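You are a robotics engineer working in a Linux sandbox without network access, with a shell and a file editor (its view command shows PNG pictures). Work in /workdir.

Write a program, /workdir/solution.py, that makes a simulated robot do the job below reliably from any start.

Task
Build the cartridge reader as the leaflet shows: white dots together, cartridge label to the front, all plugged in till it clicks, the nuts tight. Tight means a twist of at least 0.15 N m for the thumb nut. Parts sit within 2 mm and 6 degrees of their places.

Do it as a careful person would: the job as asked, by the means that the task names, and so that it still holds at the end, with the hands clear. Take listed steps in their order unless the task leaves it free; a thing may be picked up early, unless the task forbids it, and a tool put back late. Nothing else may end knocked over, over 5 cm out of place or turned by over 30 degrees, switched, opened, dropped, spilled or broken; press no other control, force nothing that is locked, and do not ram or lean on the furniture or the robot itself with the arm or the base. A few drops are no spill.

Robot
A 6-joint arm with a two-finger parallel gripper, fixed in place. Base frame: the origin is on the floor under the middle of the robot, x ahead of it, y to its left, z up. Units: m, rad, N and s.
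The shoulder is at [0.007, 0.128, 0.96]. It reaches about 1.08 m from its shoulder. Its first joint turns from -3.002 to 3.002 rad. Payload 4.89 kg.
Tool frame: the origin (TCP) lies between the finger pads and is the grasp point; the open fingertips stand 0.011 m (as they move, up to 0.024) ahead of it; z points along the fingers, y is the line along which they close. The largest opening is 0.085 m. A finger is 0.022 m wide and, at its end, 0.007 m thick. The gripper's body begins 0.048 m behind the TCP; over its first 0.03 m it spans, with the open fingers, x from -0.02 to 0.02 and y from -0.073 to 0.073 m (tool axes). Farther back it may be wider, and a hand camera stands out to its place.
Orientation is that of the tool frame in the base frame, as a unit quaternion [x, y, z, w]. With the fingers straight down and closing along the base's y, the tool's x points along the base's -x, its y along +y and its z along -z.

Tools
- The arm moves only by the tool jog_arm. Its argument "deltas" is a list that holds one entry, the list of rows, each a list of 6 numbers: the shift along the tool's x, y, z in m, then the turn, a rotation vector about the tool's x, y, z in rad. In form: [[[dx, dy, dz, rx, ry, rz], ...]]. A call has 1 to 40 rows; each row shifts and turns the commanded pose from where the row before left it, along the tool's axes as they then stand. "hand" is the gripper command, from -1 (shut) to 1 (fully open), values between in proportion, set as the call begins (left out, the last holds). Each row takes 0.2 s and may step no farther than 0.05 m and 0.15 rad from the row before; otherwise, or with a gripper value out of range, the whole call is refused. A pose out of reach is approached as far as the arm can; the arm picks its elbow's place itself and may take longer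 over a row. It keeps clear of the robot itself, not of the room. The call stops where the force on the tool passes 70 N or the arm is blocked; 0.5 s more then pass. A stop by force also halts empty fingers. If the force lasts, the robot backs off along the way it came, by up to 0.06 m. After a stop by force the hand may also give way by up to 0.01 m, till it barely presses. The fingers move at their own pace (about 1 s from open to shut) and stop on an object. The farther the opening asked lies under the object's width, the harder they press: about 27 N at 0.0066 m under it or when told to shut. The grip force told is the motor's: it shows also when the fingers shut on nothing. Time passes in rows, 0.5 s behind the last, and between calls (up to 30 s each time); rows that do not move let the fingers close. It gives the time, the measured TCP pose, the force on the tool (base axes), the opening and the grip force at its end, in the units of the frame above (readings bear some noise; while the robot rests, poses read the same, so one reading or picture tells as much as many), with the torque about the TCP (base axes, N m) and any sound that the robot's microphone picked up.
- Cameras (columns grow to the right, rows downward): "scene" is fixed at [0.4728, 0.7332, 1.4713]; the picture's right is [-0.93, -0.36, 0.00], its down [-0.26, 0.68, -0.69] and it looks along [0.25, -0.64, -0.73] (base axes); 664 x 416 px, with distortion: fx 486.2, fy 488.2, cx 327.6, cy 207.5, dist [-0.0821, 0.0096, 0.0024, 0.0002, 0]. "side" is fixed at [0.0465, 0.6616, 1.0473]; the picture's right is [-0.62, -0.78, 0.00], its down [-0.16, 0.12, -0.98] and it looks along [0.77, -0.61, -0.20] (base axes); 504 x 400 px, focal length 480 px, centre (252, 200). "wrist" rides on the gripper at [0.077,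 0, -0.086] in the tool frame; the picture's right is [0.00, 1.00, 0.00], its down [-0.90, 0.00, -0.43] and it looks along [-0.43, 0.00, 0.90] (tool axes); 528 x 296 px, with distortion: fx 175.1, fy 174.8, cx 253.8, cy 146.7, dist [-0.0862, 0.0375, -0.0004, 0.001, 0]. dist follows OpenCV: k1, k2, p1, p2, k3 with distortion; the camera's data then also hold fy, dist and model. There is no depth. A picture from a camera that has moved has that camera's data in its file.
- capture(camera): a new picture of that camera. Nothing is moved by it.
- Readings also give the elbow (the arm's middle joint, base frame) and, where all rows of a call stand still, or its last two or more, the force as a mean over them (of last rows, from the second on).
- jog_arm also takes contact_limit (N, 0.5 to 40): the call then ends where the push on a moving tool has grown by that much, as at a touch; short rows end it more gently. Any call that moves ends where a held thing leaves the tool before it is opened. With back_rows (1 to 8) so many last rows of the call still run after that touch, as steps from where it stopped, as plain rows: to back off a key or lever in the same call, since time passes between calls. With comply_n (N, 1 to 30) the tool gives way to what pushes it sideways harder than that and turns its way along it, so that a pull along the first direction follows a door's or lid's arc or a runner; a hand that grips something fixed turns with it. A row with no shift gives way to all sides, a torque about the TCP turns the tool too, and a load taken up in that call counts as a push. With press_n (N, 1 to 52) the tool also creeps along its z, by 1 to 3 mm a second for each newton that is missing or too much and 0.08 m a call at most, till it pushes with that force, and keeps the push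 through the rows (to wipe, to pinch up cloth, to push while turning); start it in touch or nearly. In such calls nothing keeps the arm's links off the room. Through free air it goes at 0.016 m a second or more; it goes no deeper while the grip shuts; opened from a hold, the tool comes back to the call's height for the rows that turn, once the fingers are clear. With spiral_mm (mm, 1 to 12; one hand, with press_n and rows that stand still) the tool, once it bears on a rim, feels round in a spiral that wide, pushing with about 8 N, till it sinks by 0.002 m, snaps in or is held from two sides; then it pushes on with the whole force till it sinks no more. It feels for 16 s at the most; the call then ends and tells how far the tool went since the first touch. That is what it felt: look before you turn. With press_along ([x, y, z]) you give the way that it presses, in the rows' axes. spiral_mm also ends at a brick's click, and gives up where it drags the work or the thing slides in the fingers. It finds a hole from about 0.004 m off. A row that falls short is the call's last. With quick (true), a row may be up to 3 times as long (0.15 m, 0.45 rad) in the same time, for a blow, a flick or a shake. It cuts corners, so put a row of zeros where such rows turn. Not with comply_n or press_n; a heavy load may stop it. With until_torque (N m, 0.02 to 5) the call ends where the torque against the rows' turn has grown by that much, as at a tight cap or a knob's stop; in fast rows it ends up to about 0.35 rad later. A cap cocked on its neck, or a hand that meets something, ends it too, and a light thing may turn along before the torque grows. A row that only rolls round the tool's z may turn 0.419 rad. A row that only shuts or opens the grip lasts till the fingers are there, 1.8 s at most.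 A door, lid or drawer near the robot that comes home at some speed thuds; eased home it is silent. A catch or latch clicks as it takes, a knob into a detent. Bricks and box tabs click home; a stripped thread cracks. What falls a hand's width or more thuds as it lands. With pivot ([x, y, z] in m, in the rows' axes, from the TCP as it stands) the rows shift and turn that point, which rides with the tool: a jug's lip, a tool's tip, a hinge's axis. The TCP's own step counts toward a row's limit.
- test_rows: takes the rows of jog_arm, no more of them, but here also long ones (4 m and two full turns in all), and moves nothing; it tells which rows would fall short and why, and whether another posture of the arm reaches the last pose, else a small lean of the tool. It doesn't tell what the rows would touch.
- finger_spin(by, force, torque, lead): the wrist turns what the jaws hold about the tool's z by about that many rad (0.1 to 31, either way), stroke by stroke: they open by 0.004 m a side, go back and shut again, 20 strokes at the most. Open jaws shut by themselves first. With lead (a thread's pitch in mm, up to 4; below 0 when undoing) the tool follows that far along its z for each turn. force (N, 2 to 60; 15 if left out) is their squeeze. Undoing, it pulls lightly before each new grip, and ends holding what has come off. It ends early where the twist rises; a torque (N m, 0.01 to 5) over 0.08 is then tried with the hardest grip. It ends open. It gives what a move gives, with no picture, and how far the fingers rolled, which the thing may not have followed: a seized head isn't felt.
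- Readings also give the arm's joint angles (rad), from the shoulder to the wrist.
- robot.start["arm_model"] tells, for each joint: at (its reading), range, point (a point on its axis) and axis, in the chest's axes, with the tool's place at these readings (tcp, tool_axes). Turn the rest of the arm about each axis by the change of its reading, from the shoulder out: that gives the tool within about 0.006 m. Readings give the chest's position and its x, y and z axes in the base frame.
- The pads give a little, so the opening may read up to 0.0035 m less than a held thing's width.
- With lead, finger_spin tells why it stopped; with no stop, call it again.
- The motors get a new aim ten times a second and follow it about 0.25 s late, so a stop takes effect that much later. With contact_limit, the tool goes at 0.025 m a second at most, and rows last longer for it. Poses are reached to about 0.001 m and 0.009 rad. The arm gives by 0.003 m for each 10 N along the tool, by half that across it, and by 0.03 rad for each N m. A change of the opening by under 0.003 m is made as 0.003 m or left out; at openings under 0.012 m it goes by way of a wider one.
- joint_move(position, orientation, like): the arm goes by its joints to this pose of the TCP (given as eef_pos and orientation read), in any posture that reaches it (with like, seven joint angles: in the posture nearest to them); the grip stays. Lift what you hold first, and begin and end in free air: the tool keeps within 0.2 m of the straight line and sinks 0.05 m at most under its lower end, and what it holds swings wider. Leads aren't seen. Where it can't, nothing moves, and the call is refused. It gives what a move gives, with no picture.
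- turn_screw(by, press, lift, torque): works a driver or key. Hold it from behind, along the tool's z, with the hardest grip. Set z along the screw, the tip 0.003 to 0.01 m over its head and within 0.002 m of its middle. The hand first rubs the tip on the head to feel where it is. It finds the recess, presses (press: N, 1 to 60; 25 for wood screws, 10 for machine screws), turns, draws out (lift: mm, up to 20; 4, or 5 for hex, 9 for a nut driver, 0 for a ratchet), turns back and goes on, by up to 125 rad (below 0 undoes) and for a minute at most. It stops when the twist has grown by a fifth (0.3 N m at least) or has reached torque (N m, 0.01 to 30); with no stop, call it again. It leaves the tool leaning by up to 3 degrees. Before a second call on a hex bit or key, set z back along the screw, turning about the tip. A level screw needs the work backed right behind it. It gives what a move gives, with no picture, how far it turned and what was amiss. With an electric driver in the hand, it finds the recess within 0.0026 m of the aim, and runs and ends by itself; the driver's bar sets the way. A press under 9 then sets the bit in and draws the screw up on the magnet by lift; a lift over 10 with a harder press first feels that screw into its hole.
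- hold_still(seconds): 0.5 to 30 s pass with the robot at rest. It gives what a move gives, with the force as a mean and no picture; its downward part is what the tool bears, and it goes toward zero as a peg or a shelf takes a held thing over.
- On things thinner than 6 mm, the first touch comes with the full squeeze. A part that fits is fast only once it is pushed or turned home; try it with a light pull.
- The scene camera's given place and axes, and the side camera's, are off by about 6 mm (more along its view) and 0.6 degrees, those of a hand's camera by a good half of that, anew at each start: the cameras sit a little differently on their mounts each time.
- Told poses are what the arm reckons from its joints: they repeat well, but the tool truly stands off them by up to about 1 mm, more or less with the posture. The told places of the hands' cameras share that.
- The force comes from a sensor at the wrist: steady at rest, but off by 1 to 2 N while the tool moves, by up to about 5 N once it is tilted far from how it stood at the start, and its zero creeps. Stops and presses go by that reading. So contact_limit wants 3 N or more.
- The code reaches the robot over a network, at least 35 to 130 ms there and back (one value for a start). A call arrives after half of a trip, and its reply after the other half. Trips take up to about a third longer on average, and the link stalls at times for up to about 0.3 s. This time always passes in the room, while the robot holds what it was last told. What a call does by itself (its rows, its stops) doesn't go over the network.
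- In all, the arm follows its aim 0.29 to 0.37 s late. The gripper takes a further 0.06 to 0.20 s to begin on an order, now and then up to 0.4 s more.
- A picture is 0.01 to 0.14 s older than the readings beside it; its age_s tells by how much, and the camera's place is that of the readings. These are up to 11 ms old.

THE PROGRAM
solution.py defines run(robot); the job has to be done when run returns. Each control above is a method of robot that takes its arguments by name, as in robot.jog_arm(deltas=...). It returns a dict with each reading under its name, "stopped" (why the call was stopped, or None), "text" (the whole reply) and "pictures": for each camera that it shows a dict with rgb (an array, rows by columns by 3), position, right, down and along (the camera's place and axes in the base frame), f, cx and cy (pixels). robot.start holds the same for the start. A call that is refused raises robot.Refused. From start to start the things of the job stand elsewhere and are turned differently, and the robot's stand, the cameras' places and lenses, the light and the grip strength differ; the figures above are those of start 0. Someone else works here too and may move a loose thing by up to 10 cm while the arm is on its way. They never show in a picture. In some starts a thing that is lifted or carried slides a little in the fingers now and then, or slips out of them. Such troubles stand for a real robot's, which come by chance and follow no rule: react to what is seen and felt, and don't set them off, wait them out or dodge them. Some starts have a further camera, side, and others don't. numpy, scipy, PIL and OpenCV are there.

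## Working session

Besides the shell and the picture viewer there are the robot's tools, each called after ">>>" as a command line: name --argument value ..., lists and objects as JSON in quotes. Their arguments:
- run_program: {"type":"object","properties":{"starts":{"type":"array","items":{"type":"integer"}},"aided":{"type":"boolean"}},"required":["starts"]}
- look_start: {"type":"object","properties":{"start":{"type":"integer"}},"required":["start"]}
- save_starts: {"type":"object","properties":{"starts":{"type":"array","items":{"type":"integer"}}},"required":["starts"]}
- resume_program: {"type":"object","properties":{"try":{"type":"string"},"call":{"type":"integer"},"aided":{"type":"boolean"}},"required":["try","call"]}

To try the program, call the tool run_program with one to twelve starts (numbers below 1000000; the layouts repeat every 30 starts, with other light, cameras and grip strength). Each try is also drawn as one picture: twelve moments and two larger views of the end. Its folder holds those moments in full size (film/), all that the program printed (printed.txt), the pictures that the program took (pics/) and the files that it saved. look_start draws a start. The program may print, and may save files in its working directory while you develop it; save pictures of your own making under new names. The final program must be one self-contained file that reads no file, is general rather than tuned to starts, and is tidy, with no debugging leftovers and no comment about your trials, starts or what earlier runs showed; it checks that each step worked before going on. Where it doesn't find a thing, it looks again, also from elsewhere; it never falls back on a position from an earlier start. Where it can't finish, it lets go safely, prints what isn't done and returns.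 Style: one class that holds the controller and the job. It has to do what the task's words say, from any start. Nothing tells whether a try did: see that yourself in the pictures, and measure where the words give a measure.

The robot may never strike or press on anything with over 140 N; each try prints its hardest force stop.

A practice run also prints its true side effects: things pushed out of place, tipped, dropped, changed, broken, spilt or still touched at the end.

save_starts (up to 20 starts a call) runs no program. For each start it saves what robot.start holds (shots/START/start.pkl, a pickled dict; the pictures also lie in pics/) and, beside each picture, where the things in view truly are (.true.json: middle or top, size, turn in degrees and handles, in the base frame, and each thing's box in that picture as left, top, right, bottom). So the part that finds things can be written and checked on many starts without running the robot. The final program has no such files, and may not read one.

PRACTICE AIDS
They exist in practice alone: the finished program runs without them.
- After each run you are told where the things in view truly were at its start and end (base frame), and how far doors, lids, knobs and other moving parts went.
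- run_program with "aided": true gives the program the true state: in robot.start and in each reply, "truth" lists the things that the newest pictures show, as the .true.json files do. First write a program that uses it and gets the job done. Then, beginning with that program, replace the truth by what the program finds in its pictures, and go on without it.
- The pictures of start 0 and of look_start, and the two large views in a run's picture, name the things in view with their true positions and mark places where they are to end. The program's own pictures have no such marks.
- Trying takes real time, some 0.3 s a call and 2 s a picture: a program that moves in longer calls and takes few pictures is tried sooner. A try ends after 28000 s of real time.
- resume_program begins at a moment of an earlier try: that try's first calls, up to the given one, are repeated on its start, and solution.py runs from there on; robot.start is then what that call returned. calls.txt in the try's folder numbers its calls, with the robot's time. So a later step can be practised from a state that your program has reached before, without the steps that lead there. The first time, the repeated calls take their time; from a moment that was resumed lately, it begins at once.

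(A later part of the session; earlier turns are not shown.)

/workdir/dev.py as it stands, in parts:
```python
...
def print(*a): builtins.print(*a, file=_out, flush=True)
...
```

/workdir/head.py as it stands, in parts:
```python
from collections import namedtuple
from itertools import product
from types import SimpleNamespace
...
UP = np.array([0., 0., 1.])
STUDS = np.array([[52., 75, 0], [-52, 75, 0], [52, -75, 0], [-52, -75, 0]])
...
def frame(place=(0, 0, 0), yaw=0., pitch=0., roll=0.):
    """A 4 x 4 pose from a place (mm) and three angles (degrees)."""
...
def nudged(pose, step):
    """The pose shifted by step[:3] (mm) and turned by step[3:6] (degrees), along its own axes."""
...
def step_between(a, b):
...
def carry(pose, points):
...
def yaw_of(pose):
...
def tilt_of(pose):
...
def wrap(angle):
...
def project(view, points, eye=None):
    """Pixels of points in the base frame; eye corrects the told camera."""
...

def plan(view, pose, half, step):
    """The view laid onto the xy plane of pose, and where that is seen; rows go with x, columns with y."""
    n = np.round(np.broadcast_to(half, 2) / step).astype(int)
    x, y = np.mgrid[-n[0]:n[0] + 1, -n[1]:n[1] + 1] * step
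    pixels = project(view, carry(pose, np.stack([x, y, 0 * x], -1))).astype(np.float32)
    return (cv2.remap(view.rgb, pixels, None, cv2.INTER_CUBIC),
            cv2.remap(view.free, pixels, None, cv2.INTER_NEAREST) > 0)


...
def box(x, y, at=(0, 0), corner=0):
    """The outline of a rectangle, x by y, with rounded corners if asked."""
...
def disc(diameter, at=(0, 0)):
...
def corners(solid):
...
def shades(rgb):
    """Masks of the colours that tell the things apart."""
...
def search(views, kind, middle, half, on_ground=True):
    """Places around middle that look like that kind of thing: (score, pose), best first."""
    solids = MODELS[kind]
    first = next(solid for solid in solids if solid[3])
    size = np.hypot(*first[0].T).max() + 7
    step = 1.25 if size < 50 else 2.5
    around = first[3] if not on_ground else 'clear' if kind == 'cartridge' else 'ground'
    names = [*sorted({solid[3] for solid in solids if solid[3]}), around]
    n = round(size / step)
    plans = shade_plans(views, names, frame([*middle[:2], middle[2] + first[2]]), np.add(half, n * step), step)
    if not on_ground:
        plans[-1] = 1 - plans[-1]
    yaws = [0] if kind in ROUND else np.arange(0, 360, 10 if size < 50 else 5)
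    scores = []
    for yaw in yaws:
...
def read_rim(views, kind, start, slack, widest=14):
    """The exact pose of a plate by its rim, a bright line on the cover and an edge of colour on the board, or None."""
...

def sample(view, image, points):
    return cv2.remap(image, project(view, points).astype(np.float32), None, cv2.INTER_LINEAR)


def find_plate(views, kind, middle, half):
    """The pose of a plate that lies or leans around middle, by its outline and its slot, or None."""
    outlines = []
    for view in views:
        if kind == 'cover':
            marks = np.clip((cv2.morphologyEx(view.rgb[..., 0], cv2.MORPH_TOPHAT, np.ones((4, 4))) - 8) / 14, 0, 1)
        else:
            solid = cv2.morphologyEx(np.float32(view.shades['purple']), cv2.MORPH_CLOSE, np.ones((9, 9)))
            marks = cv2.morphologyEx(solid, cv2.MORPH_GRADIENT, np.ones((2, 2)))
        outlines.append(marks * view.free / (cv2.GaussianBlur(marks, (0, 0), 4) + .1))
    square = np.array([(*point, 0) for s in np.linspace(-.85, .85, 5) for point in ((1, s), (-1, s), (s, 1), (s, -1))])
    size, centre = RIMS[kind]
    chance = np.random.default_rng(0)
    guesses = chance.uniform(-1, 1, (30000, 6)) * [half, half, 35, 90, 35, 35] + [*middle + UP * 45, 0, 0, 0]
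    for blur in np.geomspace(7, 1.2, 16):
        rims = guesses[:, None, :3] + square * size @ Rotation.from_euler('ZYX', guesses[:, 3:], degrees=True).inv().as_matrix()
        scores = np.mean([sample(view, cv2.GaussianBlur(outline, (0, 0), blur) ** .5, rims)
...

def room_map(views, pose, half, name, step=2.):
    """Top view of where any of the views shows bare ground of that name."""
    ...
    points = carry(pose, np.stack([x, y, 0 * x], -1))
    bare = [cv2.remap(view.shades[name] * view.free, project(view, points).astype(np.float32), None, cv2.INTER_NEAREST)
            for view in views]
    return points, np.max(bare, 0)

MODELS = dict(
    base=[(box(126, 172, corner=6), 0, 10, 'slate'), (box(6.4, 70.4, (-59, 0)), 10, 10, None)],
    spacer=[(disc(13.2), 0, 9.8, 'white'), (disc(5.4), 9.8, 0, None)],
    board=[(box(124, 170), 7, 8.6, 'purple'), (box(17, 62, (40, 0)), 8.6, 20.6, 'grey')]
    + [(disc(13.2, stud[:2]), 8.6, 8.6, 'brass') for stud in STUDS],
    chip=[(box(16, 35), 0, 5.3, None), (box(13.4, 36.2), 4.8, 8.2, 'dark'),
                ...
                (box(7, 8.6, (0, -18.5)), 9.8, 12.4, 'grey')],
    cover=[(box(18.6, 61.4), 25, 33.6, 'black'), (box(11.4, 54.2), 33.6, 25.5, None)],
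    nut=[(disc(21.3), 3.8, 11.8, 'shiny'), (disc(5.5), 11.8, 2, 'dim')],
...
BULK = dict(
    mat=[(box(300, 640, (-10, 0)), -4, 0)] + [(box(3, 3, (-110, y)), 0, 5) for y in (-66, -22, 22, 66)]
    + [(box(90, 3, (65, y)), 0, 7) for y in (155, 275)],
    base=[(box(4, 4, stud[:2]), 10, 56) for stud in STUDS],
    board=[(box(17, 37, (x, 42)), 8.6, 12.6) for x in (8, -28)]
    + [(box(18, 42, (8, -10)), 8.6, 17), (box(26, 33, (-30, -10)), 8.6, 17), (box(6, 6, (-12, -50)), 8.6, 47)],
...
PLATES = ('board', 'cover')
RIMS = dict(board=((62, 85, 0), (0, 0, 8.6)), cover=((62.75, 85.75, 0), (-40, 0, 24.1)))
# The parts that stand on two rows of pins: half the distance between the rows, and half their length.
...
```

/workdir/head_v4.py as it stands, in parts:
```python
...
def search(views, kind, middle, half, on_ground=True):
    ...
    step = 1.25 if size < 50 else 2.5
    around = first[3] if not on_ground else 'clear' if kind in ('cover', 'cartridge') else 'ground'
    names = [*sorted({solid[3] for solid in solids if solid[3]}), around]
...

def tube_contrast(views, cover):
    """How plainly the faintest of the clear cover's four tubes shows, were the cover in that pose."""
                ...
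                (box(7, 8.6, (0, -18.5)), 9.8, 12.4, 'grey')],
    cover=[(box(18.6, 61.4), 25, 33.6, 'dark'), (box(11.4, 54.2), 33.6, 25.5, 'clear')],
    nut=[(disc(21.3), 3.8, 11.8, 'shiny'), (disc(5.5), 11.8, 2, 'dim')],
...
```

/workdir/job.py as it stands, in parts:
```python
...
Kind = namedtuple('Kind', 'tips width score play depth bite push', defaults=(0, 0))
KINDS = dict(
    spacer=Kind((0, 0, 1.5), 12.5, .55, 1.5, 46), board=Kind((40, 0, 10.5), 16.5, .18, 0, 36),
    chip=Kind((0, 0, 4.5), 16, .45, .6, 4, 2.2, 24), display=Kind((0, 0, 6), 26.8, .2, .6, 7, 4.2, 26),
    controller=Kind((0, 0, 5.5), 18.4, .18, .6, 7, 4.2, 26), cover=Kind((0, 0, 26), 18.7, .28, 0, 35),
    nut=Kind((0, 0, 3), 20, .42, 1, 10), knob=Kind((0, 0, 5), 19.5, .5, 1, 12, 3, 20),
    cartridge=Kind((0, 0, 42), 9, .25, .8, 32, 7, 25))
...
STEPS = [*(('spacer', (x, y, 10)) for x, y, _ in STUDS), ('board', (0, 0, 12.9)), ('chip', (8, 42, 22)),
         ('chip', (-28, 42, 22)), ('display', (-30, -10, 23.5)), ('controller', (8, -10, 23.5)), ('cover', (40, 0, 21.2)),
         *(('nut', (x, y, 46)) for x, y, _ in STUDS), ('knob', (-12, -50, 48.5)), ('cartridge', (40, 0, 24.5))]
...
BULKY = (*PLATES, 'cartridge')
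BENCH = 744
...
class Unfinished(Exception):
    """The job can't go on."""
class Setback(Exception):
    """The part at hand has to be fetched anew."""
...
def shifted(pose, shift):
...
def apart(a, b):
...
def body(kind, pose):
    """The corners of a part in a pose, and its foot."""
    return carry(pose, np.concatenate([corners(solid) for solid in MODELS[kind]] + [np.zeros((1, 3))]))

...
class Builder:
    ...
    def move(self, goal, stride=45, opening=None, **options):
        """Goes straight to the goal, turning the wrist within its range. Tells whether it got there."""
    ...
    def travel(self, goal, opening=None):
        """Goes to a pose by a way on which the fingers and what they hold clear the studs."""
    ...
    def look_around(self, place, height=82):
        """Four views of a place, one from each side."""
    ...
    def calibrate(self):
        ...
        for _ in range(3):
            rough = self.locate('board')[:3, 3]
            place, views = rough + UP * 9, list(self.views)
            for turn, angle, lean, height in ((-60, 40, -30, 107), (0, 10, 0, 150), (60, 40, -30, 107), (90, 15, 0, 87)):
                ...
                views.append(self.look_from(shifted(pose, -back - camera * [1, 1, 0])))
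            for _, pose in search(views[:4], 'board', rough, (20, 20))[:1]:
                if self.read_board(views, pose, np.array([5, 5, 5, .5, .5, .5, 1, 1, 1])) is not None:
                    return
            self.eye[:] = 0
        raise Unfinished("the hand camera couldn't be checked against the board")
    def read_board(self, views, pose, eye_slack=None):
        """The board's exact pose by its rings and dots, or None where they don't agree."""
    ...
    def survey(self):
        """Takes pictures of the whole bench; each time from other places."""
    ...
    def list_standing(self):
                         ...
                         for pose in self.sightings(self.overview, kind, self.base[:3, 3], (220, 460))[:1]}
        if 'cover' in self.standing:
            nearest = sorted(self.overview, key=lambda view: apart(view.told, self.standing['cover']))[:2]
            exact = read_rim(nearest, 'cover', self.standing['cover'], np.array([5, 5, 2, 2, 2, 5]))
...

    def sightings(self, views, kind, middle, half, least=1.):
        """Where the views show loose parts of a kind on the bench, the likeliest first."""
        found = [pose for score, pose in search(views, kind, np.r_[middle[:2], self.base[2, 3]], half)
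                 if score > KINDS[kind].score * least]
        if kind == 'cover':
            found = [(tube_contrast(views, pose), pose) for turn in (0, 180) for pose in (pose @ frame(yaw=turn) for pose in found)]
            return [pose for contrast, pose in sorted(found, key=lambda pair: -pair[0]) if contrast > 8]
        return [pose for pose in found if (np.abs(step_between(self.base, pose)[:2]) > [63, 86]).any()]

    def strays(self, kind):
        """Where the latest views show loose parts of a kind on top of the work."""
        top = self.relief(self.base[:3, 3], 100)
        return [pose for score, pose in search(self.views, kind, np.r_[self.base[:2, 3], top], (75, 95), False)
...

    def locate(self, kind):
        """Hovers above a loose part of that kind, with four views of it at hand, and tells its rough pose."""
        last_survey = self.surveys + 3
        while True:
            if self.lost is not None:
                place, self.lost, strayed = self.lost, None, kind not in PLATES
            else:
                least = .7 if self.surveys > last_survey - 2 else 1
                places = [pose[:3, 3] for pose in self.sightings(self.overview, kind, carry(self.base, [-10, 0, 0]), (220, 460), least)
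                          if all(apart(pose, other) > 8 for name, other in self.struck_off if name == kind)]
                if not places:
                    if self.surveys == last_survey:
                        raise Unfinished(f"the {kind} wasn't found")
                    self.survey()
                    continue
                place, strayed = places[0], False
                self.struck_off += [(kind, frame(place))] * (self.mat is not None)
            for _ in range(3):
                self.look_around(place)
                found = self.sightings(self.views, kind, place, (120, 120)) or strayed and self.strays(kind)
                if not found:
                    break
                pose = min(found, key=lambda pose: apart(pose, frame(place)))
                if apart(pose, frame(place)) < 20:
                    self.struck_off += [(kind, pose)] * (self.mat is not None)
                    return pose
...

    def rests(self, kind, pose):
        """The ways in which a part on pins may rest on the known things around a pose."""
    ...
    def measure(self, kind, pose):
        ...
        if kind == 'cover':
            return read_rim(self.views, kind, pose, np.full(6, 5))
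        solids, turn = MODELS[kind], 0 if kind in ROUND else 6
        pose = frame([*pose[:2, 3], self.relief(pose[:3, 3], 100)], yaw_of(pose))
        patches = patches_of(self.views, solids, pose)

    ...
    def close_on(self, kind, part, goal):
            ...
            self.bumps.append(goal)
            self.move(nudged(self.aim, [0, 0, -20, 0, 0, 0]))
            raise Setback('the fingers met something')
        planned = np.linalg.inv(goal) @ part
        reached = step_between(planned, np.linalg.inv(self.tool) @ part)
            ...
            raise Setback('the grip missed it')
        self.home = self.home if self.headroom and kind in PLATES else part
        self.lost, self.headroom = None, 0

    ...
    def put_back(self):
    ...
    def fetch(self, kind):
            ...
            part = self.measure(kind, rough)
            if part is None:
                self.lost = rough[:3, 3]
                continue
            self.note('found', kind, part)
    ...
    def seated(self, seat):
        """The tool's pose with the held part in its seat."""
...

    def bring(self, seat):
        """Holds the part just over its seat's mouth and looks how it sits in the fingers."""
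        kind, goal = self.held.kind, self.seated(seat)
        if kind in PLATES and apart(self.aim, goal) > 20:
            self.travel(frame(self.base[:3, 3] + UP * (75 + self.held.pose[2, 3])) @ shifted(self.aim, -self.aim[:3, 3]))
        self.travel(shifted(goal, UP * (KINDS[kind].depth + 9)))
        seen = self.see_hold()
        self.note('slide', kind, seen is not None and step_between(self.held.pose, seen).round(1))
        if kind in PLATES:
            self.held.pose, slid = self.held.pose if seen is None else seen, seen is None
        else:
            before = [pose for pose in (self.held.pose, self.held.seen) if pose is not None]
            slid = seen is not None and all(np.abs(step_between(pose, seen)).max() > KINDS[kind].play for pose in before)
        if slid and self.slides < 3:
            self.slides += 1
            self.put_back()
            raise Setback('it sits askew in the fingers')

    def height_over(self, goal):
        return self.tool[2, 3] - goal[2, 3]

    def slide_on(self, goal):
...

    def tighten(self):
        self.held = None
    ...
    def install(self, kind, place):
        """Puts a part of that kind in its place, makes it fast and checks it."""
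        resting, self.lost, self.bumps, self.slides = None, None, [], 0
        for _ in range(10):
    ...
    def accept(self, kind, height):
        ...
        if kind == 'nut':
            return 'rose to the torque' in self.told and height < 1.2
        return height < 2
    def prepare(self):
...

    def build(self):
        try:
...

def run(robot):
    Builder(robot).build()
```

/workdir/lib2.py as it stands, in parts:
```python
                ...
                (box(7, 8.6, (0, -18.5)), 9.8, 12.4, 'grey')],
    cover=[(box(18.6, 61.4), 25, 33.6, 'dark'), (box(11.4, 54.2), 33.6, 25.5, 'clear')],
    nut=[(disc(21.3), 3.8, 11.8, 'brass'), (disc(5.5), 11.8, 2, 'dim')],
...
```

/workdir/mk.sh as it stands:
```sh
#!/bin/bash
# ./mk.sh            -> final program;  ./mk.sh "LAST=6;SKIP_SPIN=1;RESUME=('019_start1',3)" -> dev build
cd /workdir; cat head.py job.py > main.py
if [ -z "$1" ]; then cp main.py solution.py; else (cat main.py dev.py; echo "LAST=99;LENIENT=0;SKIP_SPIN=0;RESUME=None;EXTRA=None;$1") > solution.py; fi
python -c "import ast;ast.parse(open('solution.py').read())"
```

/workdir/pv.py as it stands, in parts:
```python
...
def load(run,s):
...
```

```bash
cd /workdir; export OPENBLAS_NUM_THREADS=1; python - <<'E'
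h=open('head.py').read()
h4=open('head_v4.py').read()
tube=h4[h4.index('def tube_contrast'):h4.index('def room_map')]
old=h[h.index('def find_plate'):h.index('def room_map')]
new='''def find_flat(views, kind, middle, half):
    """The pose of a plate, or of a fallen cartridge, that lies or leans around middle, by its outline, or None."""
    outlines = []
    for view in views:
        if kind == 'cover':
            marks = np.clip((cv2.morphologyEx(view.rgb[..., 0], cv2.MORPH_TOPHAT, np.ones((4, 4))) - 8) / 14, 0, 1)
        else:
            solid = cv2.morphologyEx(np.float32(view.shades[MODELS[kind][0][3]]), cv2.MORPH_CLOSE, np.ones((9, 9)))
            marks = cv2.morphologyEx(solid, cv2.MORPH_GRADIENT, np.ones((2, 2)))
        outlines.append(marks * view.free / (cv2.GaussianBlur(marks, (0, 0), 4) + .1))
    square = np.array([(*point, 0) for s in np.linspace(-.85, .85, 5) for point in ((1, s), (-1, s), (s, 1), (s, -1))])
    size, centre = RIMS[kind]
    chance = np.random.default_rng(0)
    guesses = chance.uniform(-1, 1, (30000, 6)) * [half, half, 35, 90, 35, 35] + [*middle + UP * 40, 0, 0, 0]
    for blur in np.geomspace(7, 1.2, 16):
        rims = guesses[:, None, :3] + square * size @ Rotation.from_euler('ZYX', guesses[:, 3:], degrees=True).inv().as_matrix()
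        scores = np.mean([sample(view, cv2.GaussianBlur(outline, (0, 0), blur) ** .5, rims)
                          for view, outline in zip(views, outlines)], (0, 2))
        best = guesses[np.argsort(-scores)[:400]]
        guesses = np.r_[best, best.repeat(20, 0) + chance.normal(0, .75, (8000, 6)) * blur * np.repeat([1, 62 / size[0]], 3)]

    def marked_end(pose):
        if kind in PLATES:
            return sum(sample(view, np.float32(view.shades['black']), carry(pose, [square * [7.5, 29, 0] + [40, 0, 10]])).sum() for view in views)
        label = np.r_[square * [9, 15, 0] + [14, 0, 4], square[:, ::-1] * [0, 6, 3] + [29, 0, 0]]
        return sum(sample(view, view.rgb.min(2), carry(pose, [label])).sum() for view in views)

    pose = max((frame(best[0, :3], *best[0, 3:]) @ frame(yaw=turn) for turn in (0, 180)), key=marked_end)
    find_flat.score = scores.max()
    if scores.max() < .88 or tilt_of(pose) > 50:
        return None
    return pose @ frame(pitch=0 if kind in PLATES else 90) @ frame(np.negative(centre))


'''+tube
h=h.replace(old,new)
h=h.replace("(box(11.4, 54.2), 33.6, 25.5, None)],","(box(11.4, 54.2), 33.6, 25.5, 'clear')],")
h=h.replace("    solids = MODELS[kind]\n    first","    solids = MODELS[kind]\n    first")
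h=h.replace("'clear' if kind == 'cartridge' else 'ground'","'clear' if kind in ('cover', 'cartridge') else 'ground'")
h=h.replace("cover=((62.75, 85.75, 0), (-40, 0, 24.1)))","cover=((62.75, 85.75, 0), (-40, 0, 24.1)),\n            cartridge=((29.5, 26.2, 0), (0, 0, 29)))")
open('head.py','w').write(h)
E
./mk.sh; cat > t38.py <<'E'
from pv import *
import pickle,time,sys
np.set_printoptions(suppress=True,precision=1,linewidth=200)
S=pickle.load(open('plates.pkl','rb'))
import main
for name in ('black','dark'):
  main.MODELS['cover'][0]=(*main.MODELS['cover'][0][:3],name)
  out=[]
  for k,s in enumerate(S):
    if s['type']!='over': continue
    views=[view(p) for p in s['L']]; c=np.array(s['truth']['centre'])*1000
    r=[(sc,max(tube_contrast(views,p@frame(yaw=t)) for t in (0,180)),min(np.hypot(*(carry(p@frame(yaw=t),[-40,0,0])-c)[:2]) for t in (0,180))<12) for sc,p in search(views,'cover',s['base'][:3,3],(220,460))]
    out.append('%.2f/%d f%.2f/%d'%(*max([x for x in r if x[2]],default=(0,0))[:2],*max([x for x in r if not x[2] and x[1]>6],default=(0,0))[:2]))
  print(name,out)
L=load('031','19'); views=[view(p) for p in L[200-146:204-146]]
p=find_flat(views,'cartridge',np.array([509,192,743.4]),130); print(find_flat.score,p,carry(p,[0,0,29]))
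for run,st in (('028','19'),('028','2'),('028','21'),('024','4')):
    import re
    L=load(run,st); txt=open(f'runs/{run}_start{st}/out.txt').read()
    for tag,kind in (('sits controller','cover'),('sits cover','cover'),('sits board','board'),('found cartridge','cartridge'),('sits knob','cartridge'),('sits cartridge','cartridge')):
        for i in re.findall(r'p(\d+) '+tag,txt)[:1]:
            i=int(i); p=find_flat([view(p) for p in L[i-3:i+1]],kind,np.r_[L[i]['tool'][:2,3],L[i]['base'][2,3]],130)
            print(run,st,tag,kind,'%.2f'%find_flat.score,None if p is None else (step_between(L[i]['base'],p)))
E
python t38.py
```

```text
black ['0.00/0 f0.18/12', '0.21/21 f0.00/0', '0.29/25 f0.00/0', '0.29/16 f0.17/11', '0.22/10 f0.15/15', '0.27/21 f0.00/0', '0.25/24 f0.18/13', '0.31/13 f0.17/7', '0.25/23 f0.00/0', '0.00/0 f0.23/9', '0.00/0 f0.29/8', '0.21/15 f0.19/18', '0.00/0 f0.19/12', '0.29/17 f0.19/7', '0.00/0 f0.00/0', '0.22/18 f0.17/6', '0.00/0 f0.26/13', '0.21/19 f0.00/0', '0.00/0 f0.20/6', '0.30/25 f0.00/0', '0.26/24 f0.22/17', '0.00/0 f0.16/7', '0.00/0 f0.23/12', '0.34/17 f0.00/0', '0.00/0 f0.17/13', '0.29/24 f0.00/0', '0.25/24 f0.21/7', '0.00/0 f0.19/7', '0.29/17 f0.17/7', '0.33/18 f0.19/14', '0.00/0 f0.19/11', '0.17/13 f0.00/0', '0.17/20 f0.17/7', '0.25/19 f0.00/0', '0.00/0 f0.33/10', '0.00/0 f0.23/8', '0.24/22 f0.00/0', '0.00/0 f0.23/14', '0.29/15 f0.19/7', '0.00/0 f0.00/0', '0.00/0 f0.29/12', '0.26/9 f0.00/0', '0.00/0 f0.22/13', '0.35/16 f0.00/0', '0.29/15 f0.00/0', '0.27/20 f0.00/0', '0.00/0 f0.24/8', '0.00/0 f0.19/18']
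dark ['0.38/23 f0.00/0', '0.43/23 f0.00/0', '0.51/25 f0.00/0', '0.54/16 f0.00/0', '0.54/10 f0.00/0', '0.33/21 f0.26/8', '0.34/26 f0.00/0', '0.48/13 f0.32/10', '0.56/22 f0.00/0', '0.00/0 f0.27/8', '0.32/18 f0.00/0', '0.29/17 f0.26/11', '0.63/17 f0.00/0', '0.53/18 f0.00/0', '0.60/17 f0.00/0', '0.36/17 f0.00/0', '0.30/19 f0.23/15', '0.43/20 f0.00/0', '0.37/18 f0.00/0', '0.53/25 f0.00/0', '0.33/24 f0.23/14', '0.34/20 f0.00/0', '0.34/25 f0.00/0', '0.50/17 f0.30/6', '0.42/23 f0.00/0', '0.52/23 f0.00/0', '0.32/23 f0.00/0', '0.34/18 f0.00/0', '0.56/17 f0.00/0', '0.61/17 f0.33/6', '0.36/22 f0.00/0', '0.53/12 f0.00/0', '0.38/21 f0.28/6', '0.32/20 f0.25/13', '0.00/0 f0.33/10', '0.31/19 f0.00/0', '0.33/21 f0.00/0', '0.62/15 f0.00/0', '0.53/17 f0.00/0', '0.59/18 f0.00/0', '0.35/23 f0.23/12', '0.51/17 f0.00/0', '0.32/25 f0.00/0', '0.50/16 f0.32/9', '0.48/15 f0.31/6', '0.54/20 f0.00/0', '0.34/22 f0.00/0', '0.00/0 f0.26/8']
0.9222239 [[  0.   -0.4  -0.9 502.8]
 [ -0.   -0.9   0.4 192.8]
 [ -1.    0.   -0.  750.6]
 [  0.    0.    0.    1. ]] [476.2 204.5 749.8]
028 19 sits controller cover 0.72 None
028 19 sits cover cover 1.08 [40.   0.4 21.5 -0.2 -0.2  0. ]
028 19 sits board board 0.92 [-0.4 -0.6  8.8 -0.4  0.3  0.1]
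028 19 found cartridge cartridge 0.72 None
028 19 sits knob cartridge 0.17 None
028 19 sits cartridge cartridge 0.73 None
028 2 sits controller cover 0.78 None
028 2 sits cover cover 1.18 [40.1 -0.1 21.8 -0.5  0.2  0.1]
028 2 sits board board 1.04 [ 0.1 -0.1  9.2 -0.1  0.8 -0.1]
028 2 found cartridge cartridge 0.79 None
028 2 sits knob cartridge 0.18 None
028 2 sits cartridge cartridge 0.76 None
028 21 sits controller cover 0.80 None
028 21 sits cover cover 1.21 [39.9  0.2 22.3  0.2 -0.1 -0.1]
028 21 sits board board 1.00 [ 0.9 -0.1  9.1 -0.7  1.  -0.1]
028 21 found cartridge cartridge 0.77 None
028 21 sits knob cartridge 0.12 None
028 21 sits cartridge cartridge 0.72 None
024 4 sits controller cover 0.84 None
024 4 sits cover cover 1.16 [40.  -0.1 21.9 -0.3 -0.  -0.1]
024 4 sits board board 1.00 [0.9 0.  9.5 0.1 0.1 0.7]
024 4 found cartridge cartridge 0.71 None
024 4 sits knob cartridge 0.14 None
024 4 sits cartridge cartridge 0.77 None
```

```bash
cd /workdir; export OPENBLAS_NUM_THREADS=1; python - <<'E'
h=open('head.py').read()
h=h.replace("(box(18.6, 61.4), 25, 33.6, 'black')","(box(18.6, 61.4), 25, 33.6, 'dark')")
h=h.replace('''def find_flat(views, kind, middle, half):
    """The pose of a plate, or of a fallen cartridge, that lies or leans around middle, by its outline, or None."""''','''def find_flat(views, kind, middle, half, slant=35, NV=4):
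    """The pose of a plate or a fallen cartridge around middle, by its outline, or None. It may lean by slant."""''')
h=h.replace('''    guesses = chance.uniform(-1, 1, (30000, 6)) * [half, half, 35, 90, 35, 35] + [*middle + UP * 40, 0, 0, 0]
''','''    guesses = chance.uniform(-1, 1, (30000, 6)) * [*half, slant, 90, slant, slant] + [*middle + UP * max(slant, centre[2]), 0, 0, 0]
    spread = np.repeat([.75, 46 / size[0]], 3) * np.where([1, 1, 0, 1, 0, 0], 1, slant / 35)
''')
h=h.replace('''        scores = np.mean([sample(view, cv2.GaussianBlur(outline, (0, 0), blur) ** .5, rims)
                          for view, outline in zip(views, outlines)], (0, 2))
''','''        scores = np.sort([sample(view, cv2.GaussianBlur(outline, (0, 0), blur) ** .5, rims).mean(1)
                          for view, outline in zip(views, outlines)], 0)[-NV:].mean(0)
''')
h=h.replace("chance.normal(0, .75, (8000, 6)) * blur * np.repeat([1, 62 / size[0]], 3)]","chance.normal(0, blur * spread, (8000, 6))]")
h=h.replace("    find_flat.score = scores.max()\n","    find_flat.score = scores.max(); find_flat.pose = pose @ frame(np.negative(centre))\n")
open('head.py','w').write(h)
E
./mk.sh; cat > t38.py <<'E'
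from pv import *
import pickle,time,sys
np.set_printoptions(suppress=True,precision=1,linewidth=200)
S=pickle.load(open('plates.pkl','rb'))
def err(p,s):
    c=np.array(s['truth']['centre'])*1000
    e=carry(p,[0,0,26.6] if s['kind']=='board' else [-40,0,17])-c; dy=wrap(yaw_of(p)-s['truth']['yaw']-90)
    return '' if np.abs(e).max()<7 and abs(dy)<5 else 'BAD%s %.0f'%(e.round(),dy)
out=[]
for k,s in enumerate(S):
    if s['type']!='over': continue
    views=[view(p) for p in s['L']]
    find_flat(views,'cover',s['base'][:3,3],(220,460),float(sys.argv[1]),int(sys.argv[2]))
    out.append('%.2f%s'%(find_flat.score,err(find_flat.pose,s)))
print(sys.argv[1:],' '.join(out))
E
(python t38.py 3 2; python t38.py 3 4) > a.txt & (python t38.py 3 3; python t38.py 3 6) > b.txt; wait; cat a.txt b.txt
```

```text
['3', '2'] 1.16 1.21 1.24 1.20BAD[-0. -0.  0.] 180 1.16 1.19 1.21 1.13 1.19 1.00 1.22 1.20 1.17 1.18 1.12 1.09 1.25 1.12 1.08 1.23 1.15 1.20 1.12 1.07 1.12 1.16 1.17 1.08 1.20 1.11 1.21 1.04 1.20 1.08 1.16 1.15 1.12 1.14 1.16 1.15 1.25 1.13 1.26 1.07 1.12 1.18 1.12 1.19
['3', '4'] 0.85 0.83 0.92 0.81BAD[-0. -1. -0.] 179 0.65BAD[-25. 426.  -3.] 105 0.91 0.86 0.88 0.80 0.77 0.66BAD[-30. 443.  -6.] -22 0.85 0.86 0.87 0.67BAD[-26. 427.  -4.] 103 0.78 0.95 0.83 0.80 0.95 0.89 0.85 0.88 0.74 0.79 0.91 0.90 0.76 0.80 0.91 0.84 0.76 0.90 0.85 0.81 0.76 0.79 0.83 0.84 0.66BAD[-26. 428.  -4.] 103 0.93 0.65BAD[-25. 427.  -4.] 105 0.88 0.76 0.88 0.80 0.82 0.85
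['3', '3'] 0.98 0.96 1.07 0.96BAD[-0. -0. -0.] 180 0.76BAD[-25. 448.  -4.] 104 1.05 0.98 0.99 0.94 0.89 0.96 1.00 1.00 1.03 0.75BAD[-27. 449.  -5.] 103 0.92 1.09 0.95 0.92 1.10 1.00 0.97 0.99 0.87 0.91 1.04 1.02 0.89 0.94 1.01 0.99 0.88 1.04 0.98 0.96 0.90 0.93 0.98 1.00 0.78BAD[-27. 449.  -3.] 103 1.08 0.74BAD[-26. 449.  -4.] 103 1.02 0.88 0.98 0.94 0.94 1.00
['3', '6'] 0.59 0.61 0.67 0.56 0.49BAD[-25. 425.  -4.] 105 0.65 0.62 0.64 0.58 0.55 0.49BAD[-30. 421.  -8.] -20 0.61 0.59 0.63 0.50BAD[-25. 427.  -5.] 105 0.54 0.52BAD[-74. 225.  -5.] -19 0.58 0.56 0.69 0.62 0.60 0.61 0.56 0.57 0.67 0.63 0.54 0.56 0.65 0.59 0.54 0.62 0.59 0.58 0.55 0.55 0.57 0.62 0.50BAD[-26. 427.  -5.] 103 0.57BAD[-73. 227.  -5.] -19 0.48BAD[-25. 425.  -5.] 105 0.63 0.56 0.63 0.57 0.57 0.62
```

```bash
cd /workdir; export OPENBLAS_NUM_THREADS=1; python - <<'E'
h=open('head.py').read()
old=h[h.index('def sample('):h.index('def room_map')]
new='''def outline_map(view, kind):
    """Where the view shows the outline of a flat part; a line that stands alone counts most."""
    if kind == 'cover':
        marks = np.clip((cv2.morphologyEx(view.rgb[..., 0], cv2.MORPH_TOPHAT, np.ones((4, 4))) - 8) / 14, 0, 1)
    else:
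        solid = cv2.morphologyEx(np.float32(view.shades[MODELS[kind][0][3]]), cv2.MORPH_CLOSE, np.ones((9, 9)))
        marks = cv2.morphologyEx(solid, cv2.MORPH_GRADIENT, np.ones((2, 2)))
    return marks * view.free / (cv2.GaussianBlur(marks, (0, 0), 4) + .1)


def search_outline(views, kind, middle, half):
    """The score and pose of a plate or a fallen cartridge around middle. In four close views it may lean, too."""
    slant, counted = (35, 4) if len(views) == 4 else (3, 2)
    size, centre = RIMS[kind]
    outlines = [outline_map(view, kind) for view in views]
    square = np.array([(*point, 0) for s in np.linspace(-.85, .85, 5) for point in ((1, s), (-1, s), (s, 1), (s, -1))])
    chance = np.random.default_rng(0)
    guesses = chance.uniform(-1, 1, (30000, 6)) * [*half, slant, 90, slant, slant] + [*middle + UP * max(slant, centre[2]), 0, 0, 0]
    spread = np.repeat([.75, 46 / size[0]], 3) * np.where([1, 1, 0, 1, 0, 0], 1, slant / 35)
    for blur in np.geomspace(7, 1.2, 16):
        rims = guesses[:, None, :3] + square * size @ Rotation.from_euler('ZYX', guesses[:, 3:], degrees=True).inv().as_matrix()
        scores = np.sort([sample(view, cv2.GaussianBlur(outline, (0, 0), blur) ** .5, rims).mean(1)
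                          for view, outline in zip(views, outlines)], 0)[-counted:].mean(0)
        best = guesses[np.argsort(-scores)[:400]]
        guesses = np.r_[best, best.repeat(20, 0) + chance.normal(0, blur * spread, (8000, 6))]
    # The outline is the same both ways round: a plate's dark slot or the cartridge's white label tells which.
    if kind in PLATES:
        marks, images = square * [7.5, 29, 0] + [40, 0, 10], [np.float32(view.shades['black']) for view in views]
    else:
        marks = np.r_[square * [9, 15, 0] + [14, 0, 4], square[:, ::-1] * [0, 6, 3] + [29, 0, 0]]
        images = [view.rgb.min(2) for view in views]
    pose = max((frame(best[0, :3], *best[0, 3:]) @ frame(yaw=turn) for turn in (0, 180)),
               key=lambda pose: sum(sample(view, image, carry(pose, [marks])).sum() for view, image in zip(views, images)))
    return scores.max() * (tilt_of(pose) < 50), pose @ (frame(np.negative(centre)) if kind in PLATES else frame((-29, 0, 0), 0, 90))


'''
h=h.replace(old,new)
h=h.replace('''def plan(view, pose''','''def sample(view, image, points, blend=cv2.INTER_LINEAR):
    """The values of an image of the view at a table of points."""
    return cv2.remap(image, project(view, points).astype(np.float32), None, blend)


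def plan(view, pose''')
h=h.replace("'clear' if kind in ('cover', 'cartridge') else 'ground'","'clear' if kind == 'cartridge' else 'ground'")
h=h.replace("cover=[(box(18.6, 61.4), 25, 33.6, 'dark'), (box(11.4, 54.2), 33.6, 25.5, 'clear')],","cover=[(box(18.6, 61.4), 25, 33.6, 'dark')],")
h=h.replace("cartridge=((29.5, 26.2, 0), (0, 0, 29)))","cartridge=((29.5, 26.2, 0), (0, 0, 4.4)))")
h=h.replace('''    bare = [cv2.remap(view.shades[name] * view.free, project(view, points).astype(np.float32), None, cv2.INTER_NEAREST)
            for view in views]
    return points, np.max(bare, 0)''','''    return points, np.max([sample(view, view.shades[name] * view.free, points, cv2.INTER_NEAREST) for view in views], 0)''')
open('head.py','w').write(h)
E
./mk.sh; cat > t38.py <<'E'
from pv import *
import pickle,time,sys,glob,re
np.set_printoptions(suppress=True,precision=1,linewidth=200)
def err(p,t):
    c=np.array(t['centre'])*1000
    e=carry(p,[0,0,26.6])-c; dy=wrap(yaw_of(p)-t['yaw']-90)
    return '' if np.abs(e).max()<12 and abs(dy)<5 else 'BAD%s %.0f'%(e.round(),dy)
for d in sorted(glob.glob(sys.argv[1])):
    run,s=d[5:8],d.split('start')[1]; L=load(run,s); txt=open(d+'/out.txt').read(); out=[]
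    t=[t for p in L[2:8] for t in p['truth'] if 'board' in t['name']][0]
    mid=lambda i: np.r_[L[i]['tool'][:2,3],L[i]['base'][2,3]]
    sc,p=search_outline([view(p) for p in L[2:8]],'board',L[7]['base'][:3,3],(220,460)); out.append('%.2f%s'%(sc,err(p,t)))
    for i in [11]+[int(i) for i in re.findall(r'p(\d+) found board',txt)[:1]]:
        t=[t for p in L[i-3:i+1] for t in p['truth'] if 'board' in t['name']][0]
        sc,p=search_outline([view(p) for p in L[i-3:i+1]],'board',mid(i),(120,120)); out.append('%.2f%s'%(sc,err(p,t)))
    print(run,s,*out,end=' | ',flush=True)
E
python t38.py 'runs/02[34]_start*' > a.txt & python t38.py 'runs/028_start*' > b.txt; python t38.py 'runs/032_start*' >> b.txt; wait; cat a.txt b.txt
```

```text
023 0 1.05 0.79 0.96 | 023 14 0.83 0.73 0.91 | 023 17 0.99 0.77 0.95 | 023 2 0.92 0.62 0.92 | 023 23 0.91 0.70 0.93 | 023 26 1.09 0.89 0.97 | 023 3 1.04 0.84 0.94 | 023 5 0.82 1.08 1.00 | 023 6 0.81 0.91 0.84 | 023 7 1.06 0.87 0.93 | 023 8 1.08 0.68 0.93 | 023 9 0.93 0.96 0.95 | 024 1 0.93 0.65 0.92 | 024 10 1.01 0.78 0.94 | 024 11 0.92 0.77 0.90 | 024 12 0.94 0.77 0.91 | 024 13 1.01 1.07 1.00 | 024 15 0.95 0.85 0.94 | 024 16 0.88 0.88 0.92 | 024 17 1.00 0.80 0.96 | 024 18 0.97 0.74 0.95 | 024 19 0.93 0.67 0.81 | 024 20 1.03 0.76 0.88 | 024 4 0.97 0.70 0.96 | 028 14 0.84 0.71 0.92 | 028 17 1.00 0.80 0.95 | 028 18 1.00 0.73 0.96 | 028 19 0.93 0.65 0.76 | 028 2 0.92 0.62 0.93 | 028 21 0.93 0.96 0.95 | 028 22 1.02 0.97 0.86 | 028 24 0.92 0.78 0.93 | 028 25 1.08 0.59 0.84 | 028 27 0.99 0.90 0.86 | 028 28 0.97 0.78 0.88 | 028 29 0.84 0.83 0.88 | 032 0 1.00 0.81 0.95 | 032 1 0.94 0.64 0.90 | 032 10 0.97 0.77 0.92 | 032 11 0.88 0.76 0.91 | 032 13 0.99 1.08 1.03 | 032 23 0.90 0.66 0.93 | 032 3 1.11 0.83 0.97 | 032 4 0.95 0.69 0.95 | 032 5 0.84 1.08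 0.97 | 032 6 0.79 0.87 0.87 | 032 7 1.06 0.86 0.93 | 032 9 0.90 0.96 0.97 | 
```

```bash
cd /workdir; export OPENBLAS_NUM_THREADS=1; python - <<'E'
h=open('head.py').read()
h=h.replace('''    board=[(box(124, 170), 7, 8.6, 'purple'), (box(17, 62, (40, 0)), 8.6, 20.6, 'grey')]
    + [(disc(13.2, stud[:2]), 8.6, 8.6, 'brass') for stud in STUDS],''','''    board=[(box(124, 170), 7, 8.6, 'purple'), (box(17, 62, (40, 0)), 8.6, 20.6, 'dark')],''')
open('head.py','w').write(h)
s=open('job.py').read()
def rep(a,b,new):
    global s
    i=s.index(a); j=s.index(b,i); s=s[:i]+new+s[j:]
s=s.replace("board=Kind((40, 0, 10.5), 16.5, .18, 0, 36)","board=Kind((40, 0, 10.5), 16.5, .5, 0, 36)").replace("cover=Kind((0, 0, 26), 18.7, .28, 0, 35)","cover=Kind((0, 0, 26), 18.7, .88, 0, 35)")
s=s.replace("[corners(solid) for solid in MODELS[kind]] + [np.zeros((1, 3))]","[corners(solid) for solid in MODELS[kind] + BULK.get(kind, [])] + [np.zeros((1, 3))]")
s=s.replace('''            rough = self.locate('board')[:3, 3]
            place, views = rough + UP * 9, list(self.views)''','''            rough = self.locate('board')
            place, views = np.r_[rough[:2, 3], BENCH + 9], list(self.views)''')
s=s.replace('''            for _, pose in search(views[:4], 'board', rough, (20, 20))[:1]:
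                if self.read_board(views, pose, np.array([5, 5, 5, .5, .5, .5, 1, 1, 1])) is not None:
                    return
''','''            if self.read_board(views, rough, np.array([5, 5, 5, .5, .5, .5, 1, 1, 1])) is not None:
                return
''')
rep("        if 'cover' in self.standing:\n","    def strays(",'''
    def sightings(self, views, kind, middle, half, least=1.):
        """Where the views show loose parts of a kind, the likeliest first."""
        middle = np.r_[middle[:2], self.base[2, 3]]
        if kind in PLATES or kind == 'cartridge' and (self.headroom or least < 1):
            score, pose = search_outline(views, kind, middle, half)
            if score > (KINDS[kind].score if kind in PLATES else .8):
                return [pose]
        return [pose for score, pose in ([] if kind in PLATES else search(views, kind, middle, half))
                if score > KINDS[kind].score * least and (np.abs(step_between(self.base, pose)[:2]) > [63, 86]).any()]

''')
rep("    def locate(","    def rests(",'''    def locate(self, kind):
        """Hovers above a loose part of that kind, with four views of it at hand, and tells its rough pose."""
        strayed = self.lost is not None
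        for surveys, least in enumerate((1, 1, .7, .5)):
            if surveys:
                self.survey()
            places = [pose[:3, 3] for pose in self.sightings(self.overview, kind, carry(self.base, [-10, 0, 0]), (220, 460), least)]
            places = [place for place in places if all(name != kind or apart(frame(place), other) > 8 for name, other in self.struck_off)]
            for place in [self.base[:3, 3] if surveys else self.lost] * strayed + places:
                self.lost = None
                self.struck_off += [(kind, frame(place))] * (kind not in PLATES)
                for _ in range(3):
                    self.look_around(place)
                    found = self.sightings(self.views, kind, place, (120, 120), least)
                    found = found or (self.strays(kind) if strayed and kind not in BULKY else [])
                    if not found:
                        break
                    pose = min(found, key=lambda pose: apart(pose, frame(place)))
                    if apart(pose, frame(place)) < 20:
                        self.struck_off += [(kind, pose)] * (kind not in PLATES)
                        return pose
                    place = pose[:3, 3]
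        raise Unfinished(f"the {kind} wasn't found")

''')
s=s.replace('''            return read_rim(self.views, kind, pose, np.full(6, 5))
''','''            return read_rim(self.views, kind, pose, np.full(6, 5))
        if tilt_of(pose) > 45:
            return pose
''')
s=s.replace('''            self.move(nudged(self.aim, [0, 0, -20, 0, 0, 0]))
            raise''','''            self.move(nudged(self.aim, [0, 0, -20, 0, 0, 0]))
            self.survey()
            raise''')
s=s.replace('''            self.travel(frame(self.base[:3, 3] + UP * (75 + self.held.pose[2, 3])) @ shifted(self.aim, -self.aim[:3, 3]))
''','''            level = frame(self.base[:3, 3] + UP * 75, yaw_of(self.aim @ self.held.pose)) @ np.linalg.inv(self.held.pose)
            self.travel(shifted(level, (self.base - level)[:3, 3] * [1, 1, 0]))
''')
s=s.replace("return 'rose to the torque' in self.told and height < 1.2","return 'rose to the torque' in self.told and height < 2.5")
rep("    def build(self):","def run(robot)",'''    def withdraw(self):
        """Puts back what is still held, and clears the work."""
        with suppress(Setback, self.robot.Refused):
            if self.held:
                self.put_back()
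        self.held = None
        self.move(shifted(self.aim, UP * 80))

    def build(self):
        try:
            self.prepare()
            for kind, place in STEPS:
                self.install(kind, place)
        except (Unfinished, self.robot.Refused) as trouble:
            print(f'Stopped: {trouble}. Not in place:', ', '.join(kind for kind, _ in STEPS[len(self.done):]))
        self.withdraw()


''')
open('job.py','w').write(s)
h=open('head.py').read()
h=h.replace("from itertools import product","from contextlib import suppress\nfrom itertools import product")
open('head.py','w').write(h)
E
sed -n '/def survey/,/def rests/p' job.py
```

```text
    def survey(self):
        """Takes pictures of the whole bench; each time from other places."""
        heading = (0, 25, -25)[self.surveys % 3]
        stations = [(x, y * side) for x, side in ((-160, 1), (-10, -1)) for y in (280, 0, -280)]
        camera = hand_pose(UP * 156, heading) @ frame((-77, 0, 0))
        self.overview = [self.look_from(self.base @ frame((x + 20 * (self.surveys % 2), y, 0)) @ camera) for x, y in stations]
        self.surveys, self.struck_off = self.surveys + 1, []
        self.list_standing()

    def list_standing(self):
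        """Notes the tall loose parts, which the fingers have to stay clear of."""
        self.standing = {kind: pose for kind in ('cover', 'cartridge') if not self.has(kind)
                         for pose in self.sightings(self.overview, kind, self.base[:3, 3], (220, 460))[:1]}

    def sightings(self, views, kind, middle, half, least=1.):
        """Where the views show loose parts of a kind, the likeliest first."""
        middle = np.r_[middle[:2], self.base[2, 3]]
        if kind in PLATES or kind == 'cartridge' and (self.headroom or least < 1):
            score, pose = search_outline(views, kind, middle, half)
            if score > (KINDS[kind].score if kind in PLATES else .8):
                return [pose]
        return [pose for score, pose in ([] if kind in PLATES else search(views, kind, middle, half))
                if score > KINDS[kind].score * least and (np.abs(step_between(self.base, pose)[:2]) > [63, 86]).any()]

    def strays(self, kind):
        """Where the latest views show loose parts of a kind on top of the work."""
        top = self.relief(self.base[:3, 3], 100)
        return [pose for score, pose in search(self.views, kind, np.r_[self.base[:2, 3], top], (75, 95), False)
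                if score > KINDS[kind].score and self.relief(pose[:3, 3], 100) == top
                and all(apart(pose, self.base @ frame(place)) > 9 for name, place in self.done if name == kind)]

    def locate(self, kind):
        """Hovers above a loose part of that kind, with four views of it at hand, and tells its rough pose."""
        strayed = self.lost is not None
        for surveys, least in enumerate((1, 1, .7, .5)):
            if surveys:
                self.survey()
            places = [pose[:3, 3] for pose in self.sightings(self.overview, kind, carry(self.base, [-10, 0, 0]), (220, 460), least)]
            places = [place for place in places if all(name != kind or apart(frame(place), other) > 8 for name, other in self.struck_off)]
            for place in [self.base[:3, 3] if surveys else self.lost] * strayed + places:
                self.lost = None
                self.struck_off += [(kind, frame(place))] * (kind not in PLATES)
                for _ in range(3):
                    self.look_around(place)
                    found = self.sightings(self.views, kind, place, (120, 120), least)
                    found = found or (self.strays(kind) if strayed and kind not in BULKY else [])
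                    if not found:
                        break
                    pose = min(found, key=lambda pose: apart(pose, frame(place)))
                    if apart(pose, frame(place)) < 20:
                        self.struck_off += [(kind, pose)] * (kind not in PLATES)
                        return pose
                    place = pose[:3, 3]
        raise Unfinished(f"the {kind} wasn't found")

    def rests(self, kind, pose):
```

```bash
cd /workdir; export OPENBLAS_NUM_THREADS=1; python - <<'E'
s=open('job.py').read()
s=s.replace('''        self.home = self.home if self.headroom and kind in PLATES else part
''','''        self.home = part if self.home is None or kind not in PLATES else self.home
''')
s=s.replace('''            if part is None:
                self.lost = rough[:3, 3]
                continue''','''            if part is None:
                self.lost, self.headroom = rough[:3, 3], min(self.headroom + 25, 130)
                continue''')
s=s.replace("resting, self.lost, self.bumps, self.slides = None, None, [], 0","resting, self.lost, self.home, self.bumps, self.slides = None, None, None, [], 0")
open('job.py','w').write(s)
d=open('dev.py').read()
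d=d.replace('''    def tighten(self):''','''    def bring(self, seat):
        kind = self.held.kind
        if not hasattr(self, 'faults'):
            self.rng = np.random.default_rng(int(self.mat[0, 3] * 1000)); self.faults = FAULTS(self.rng) if FAULTS else []
        if kind in self.faults:
            self.faults.remove(kind); share = self.rng.uniform(.1, 1)
            goal = self.seated(seat); mid = shifted(self.aim, (goal - self.aim)[:3, 3] * share * [1, 1, 0])
            mid[2, 3] = self.base[2, 3] + 70 + max(24, self.held.pose[2, 3])
            self.travel(mid)
            held, self.held = self.held, None
            self.move(shifted(mid, (goal - mid)[:3, 3] * [.5, .5, 0]), opening=self.opening + 6)
            self.held = held; self.headroom = 80 * (kind in BULKY); self.adrift = True; self.lost = (self.tool @ held.pose)[:3, 3]
            print('%.0f p%d INJECTED' % (self.reply['time'], self.shots), kind, round(share, 2))
            raise Setback('injected drop')
        return super().bring(seat)
    def install(self, kind, place):
        try: super().install(kind, place)
        except Unfinished as t:
            if not FAULTS or kind not in ('nut', 'knob'): raise
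            print('Not finished (going on):', t); self.done.append((kind, place))
    def tighten(self):''')
open('dev.py','w').write(d)
m=open('mk.sh').read().replace("EXTRA=None;","EXTRA=None;FAULTS=None;")
open('mk.sh','w').write(m)
E
./mk.sh "SKIP_SPIN=1;FAULTS=lambda r:[str(r.choice(['board','cover'])),'knob','cartridge','nut',str(r.choice(['spacer','chip','display','controller']))]"
```

```text
(no output)
```

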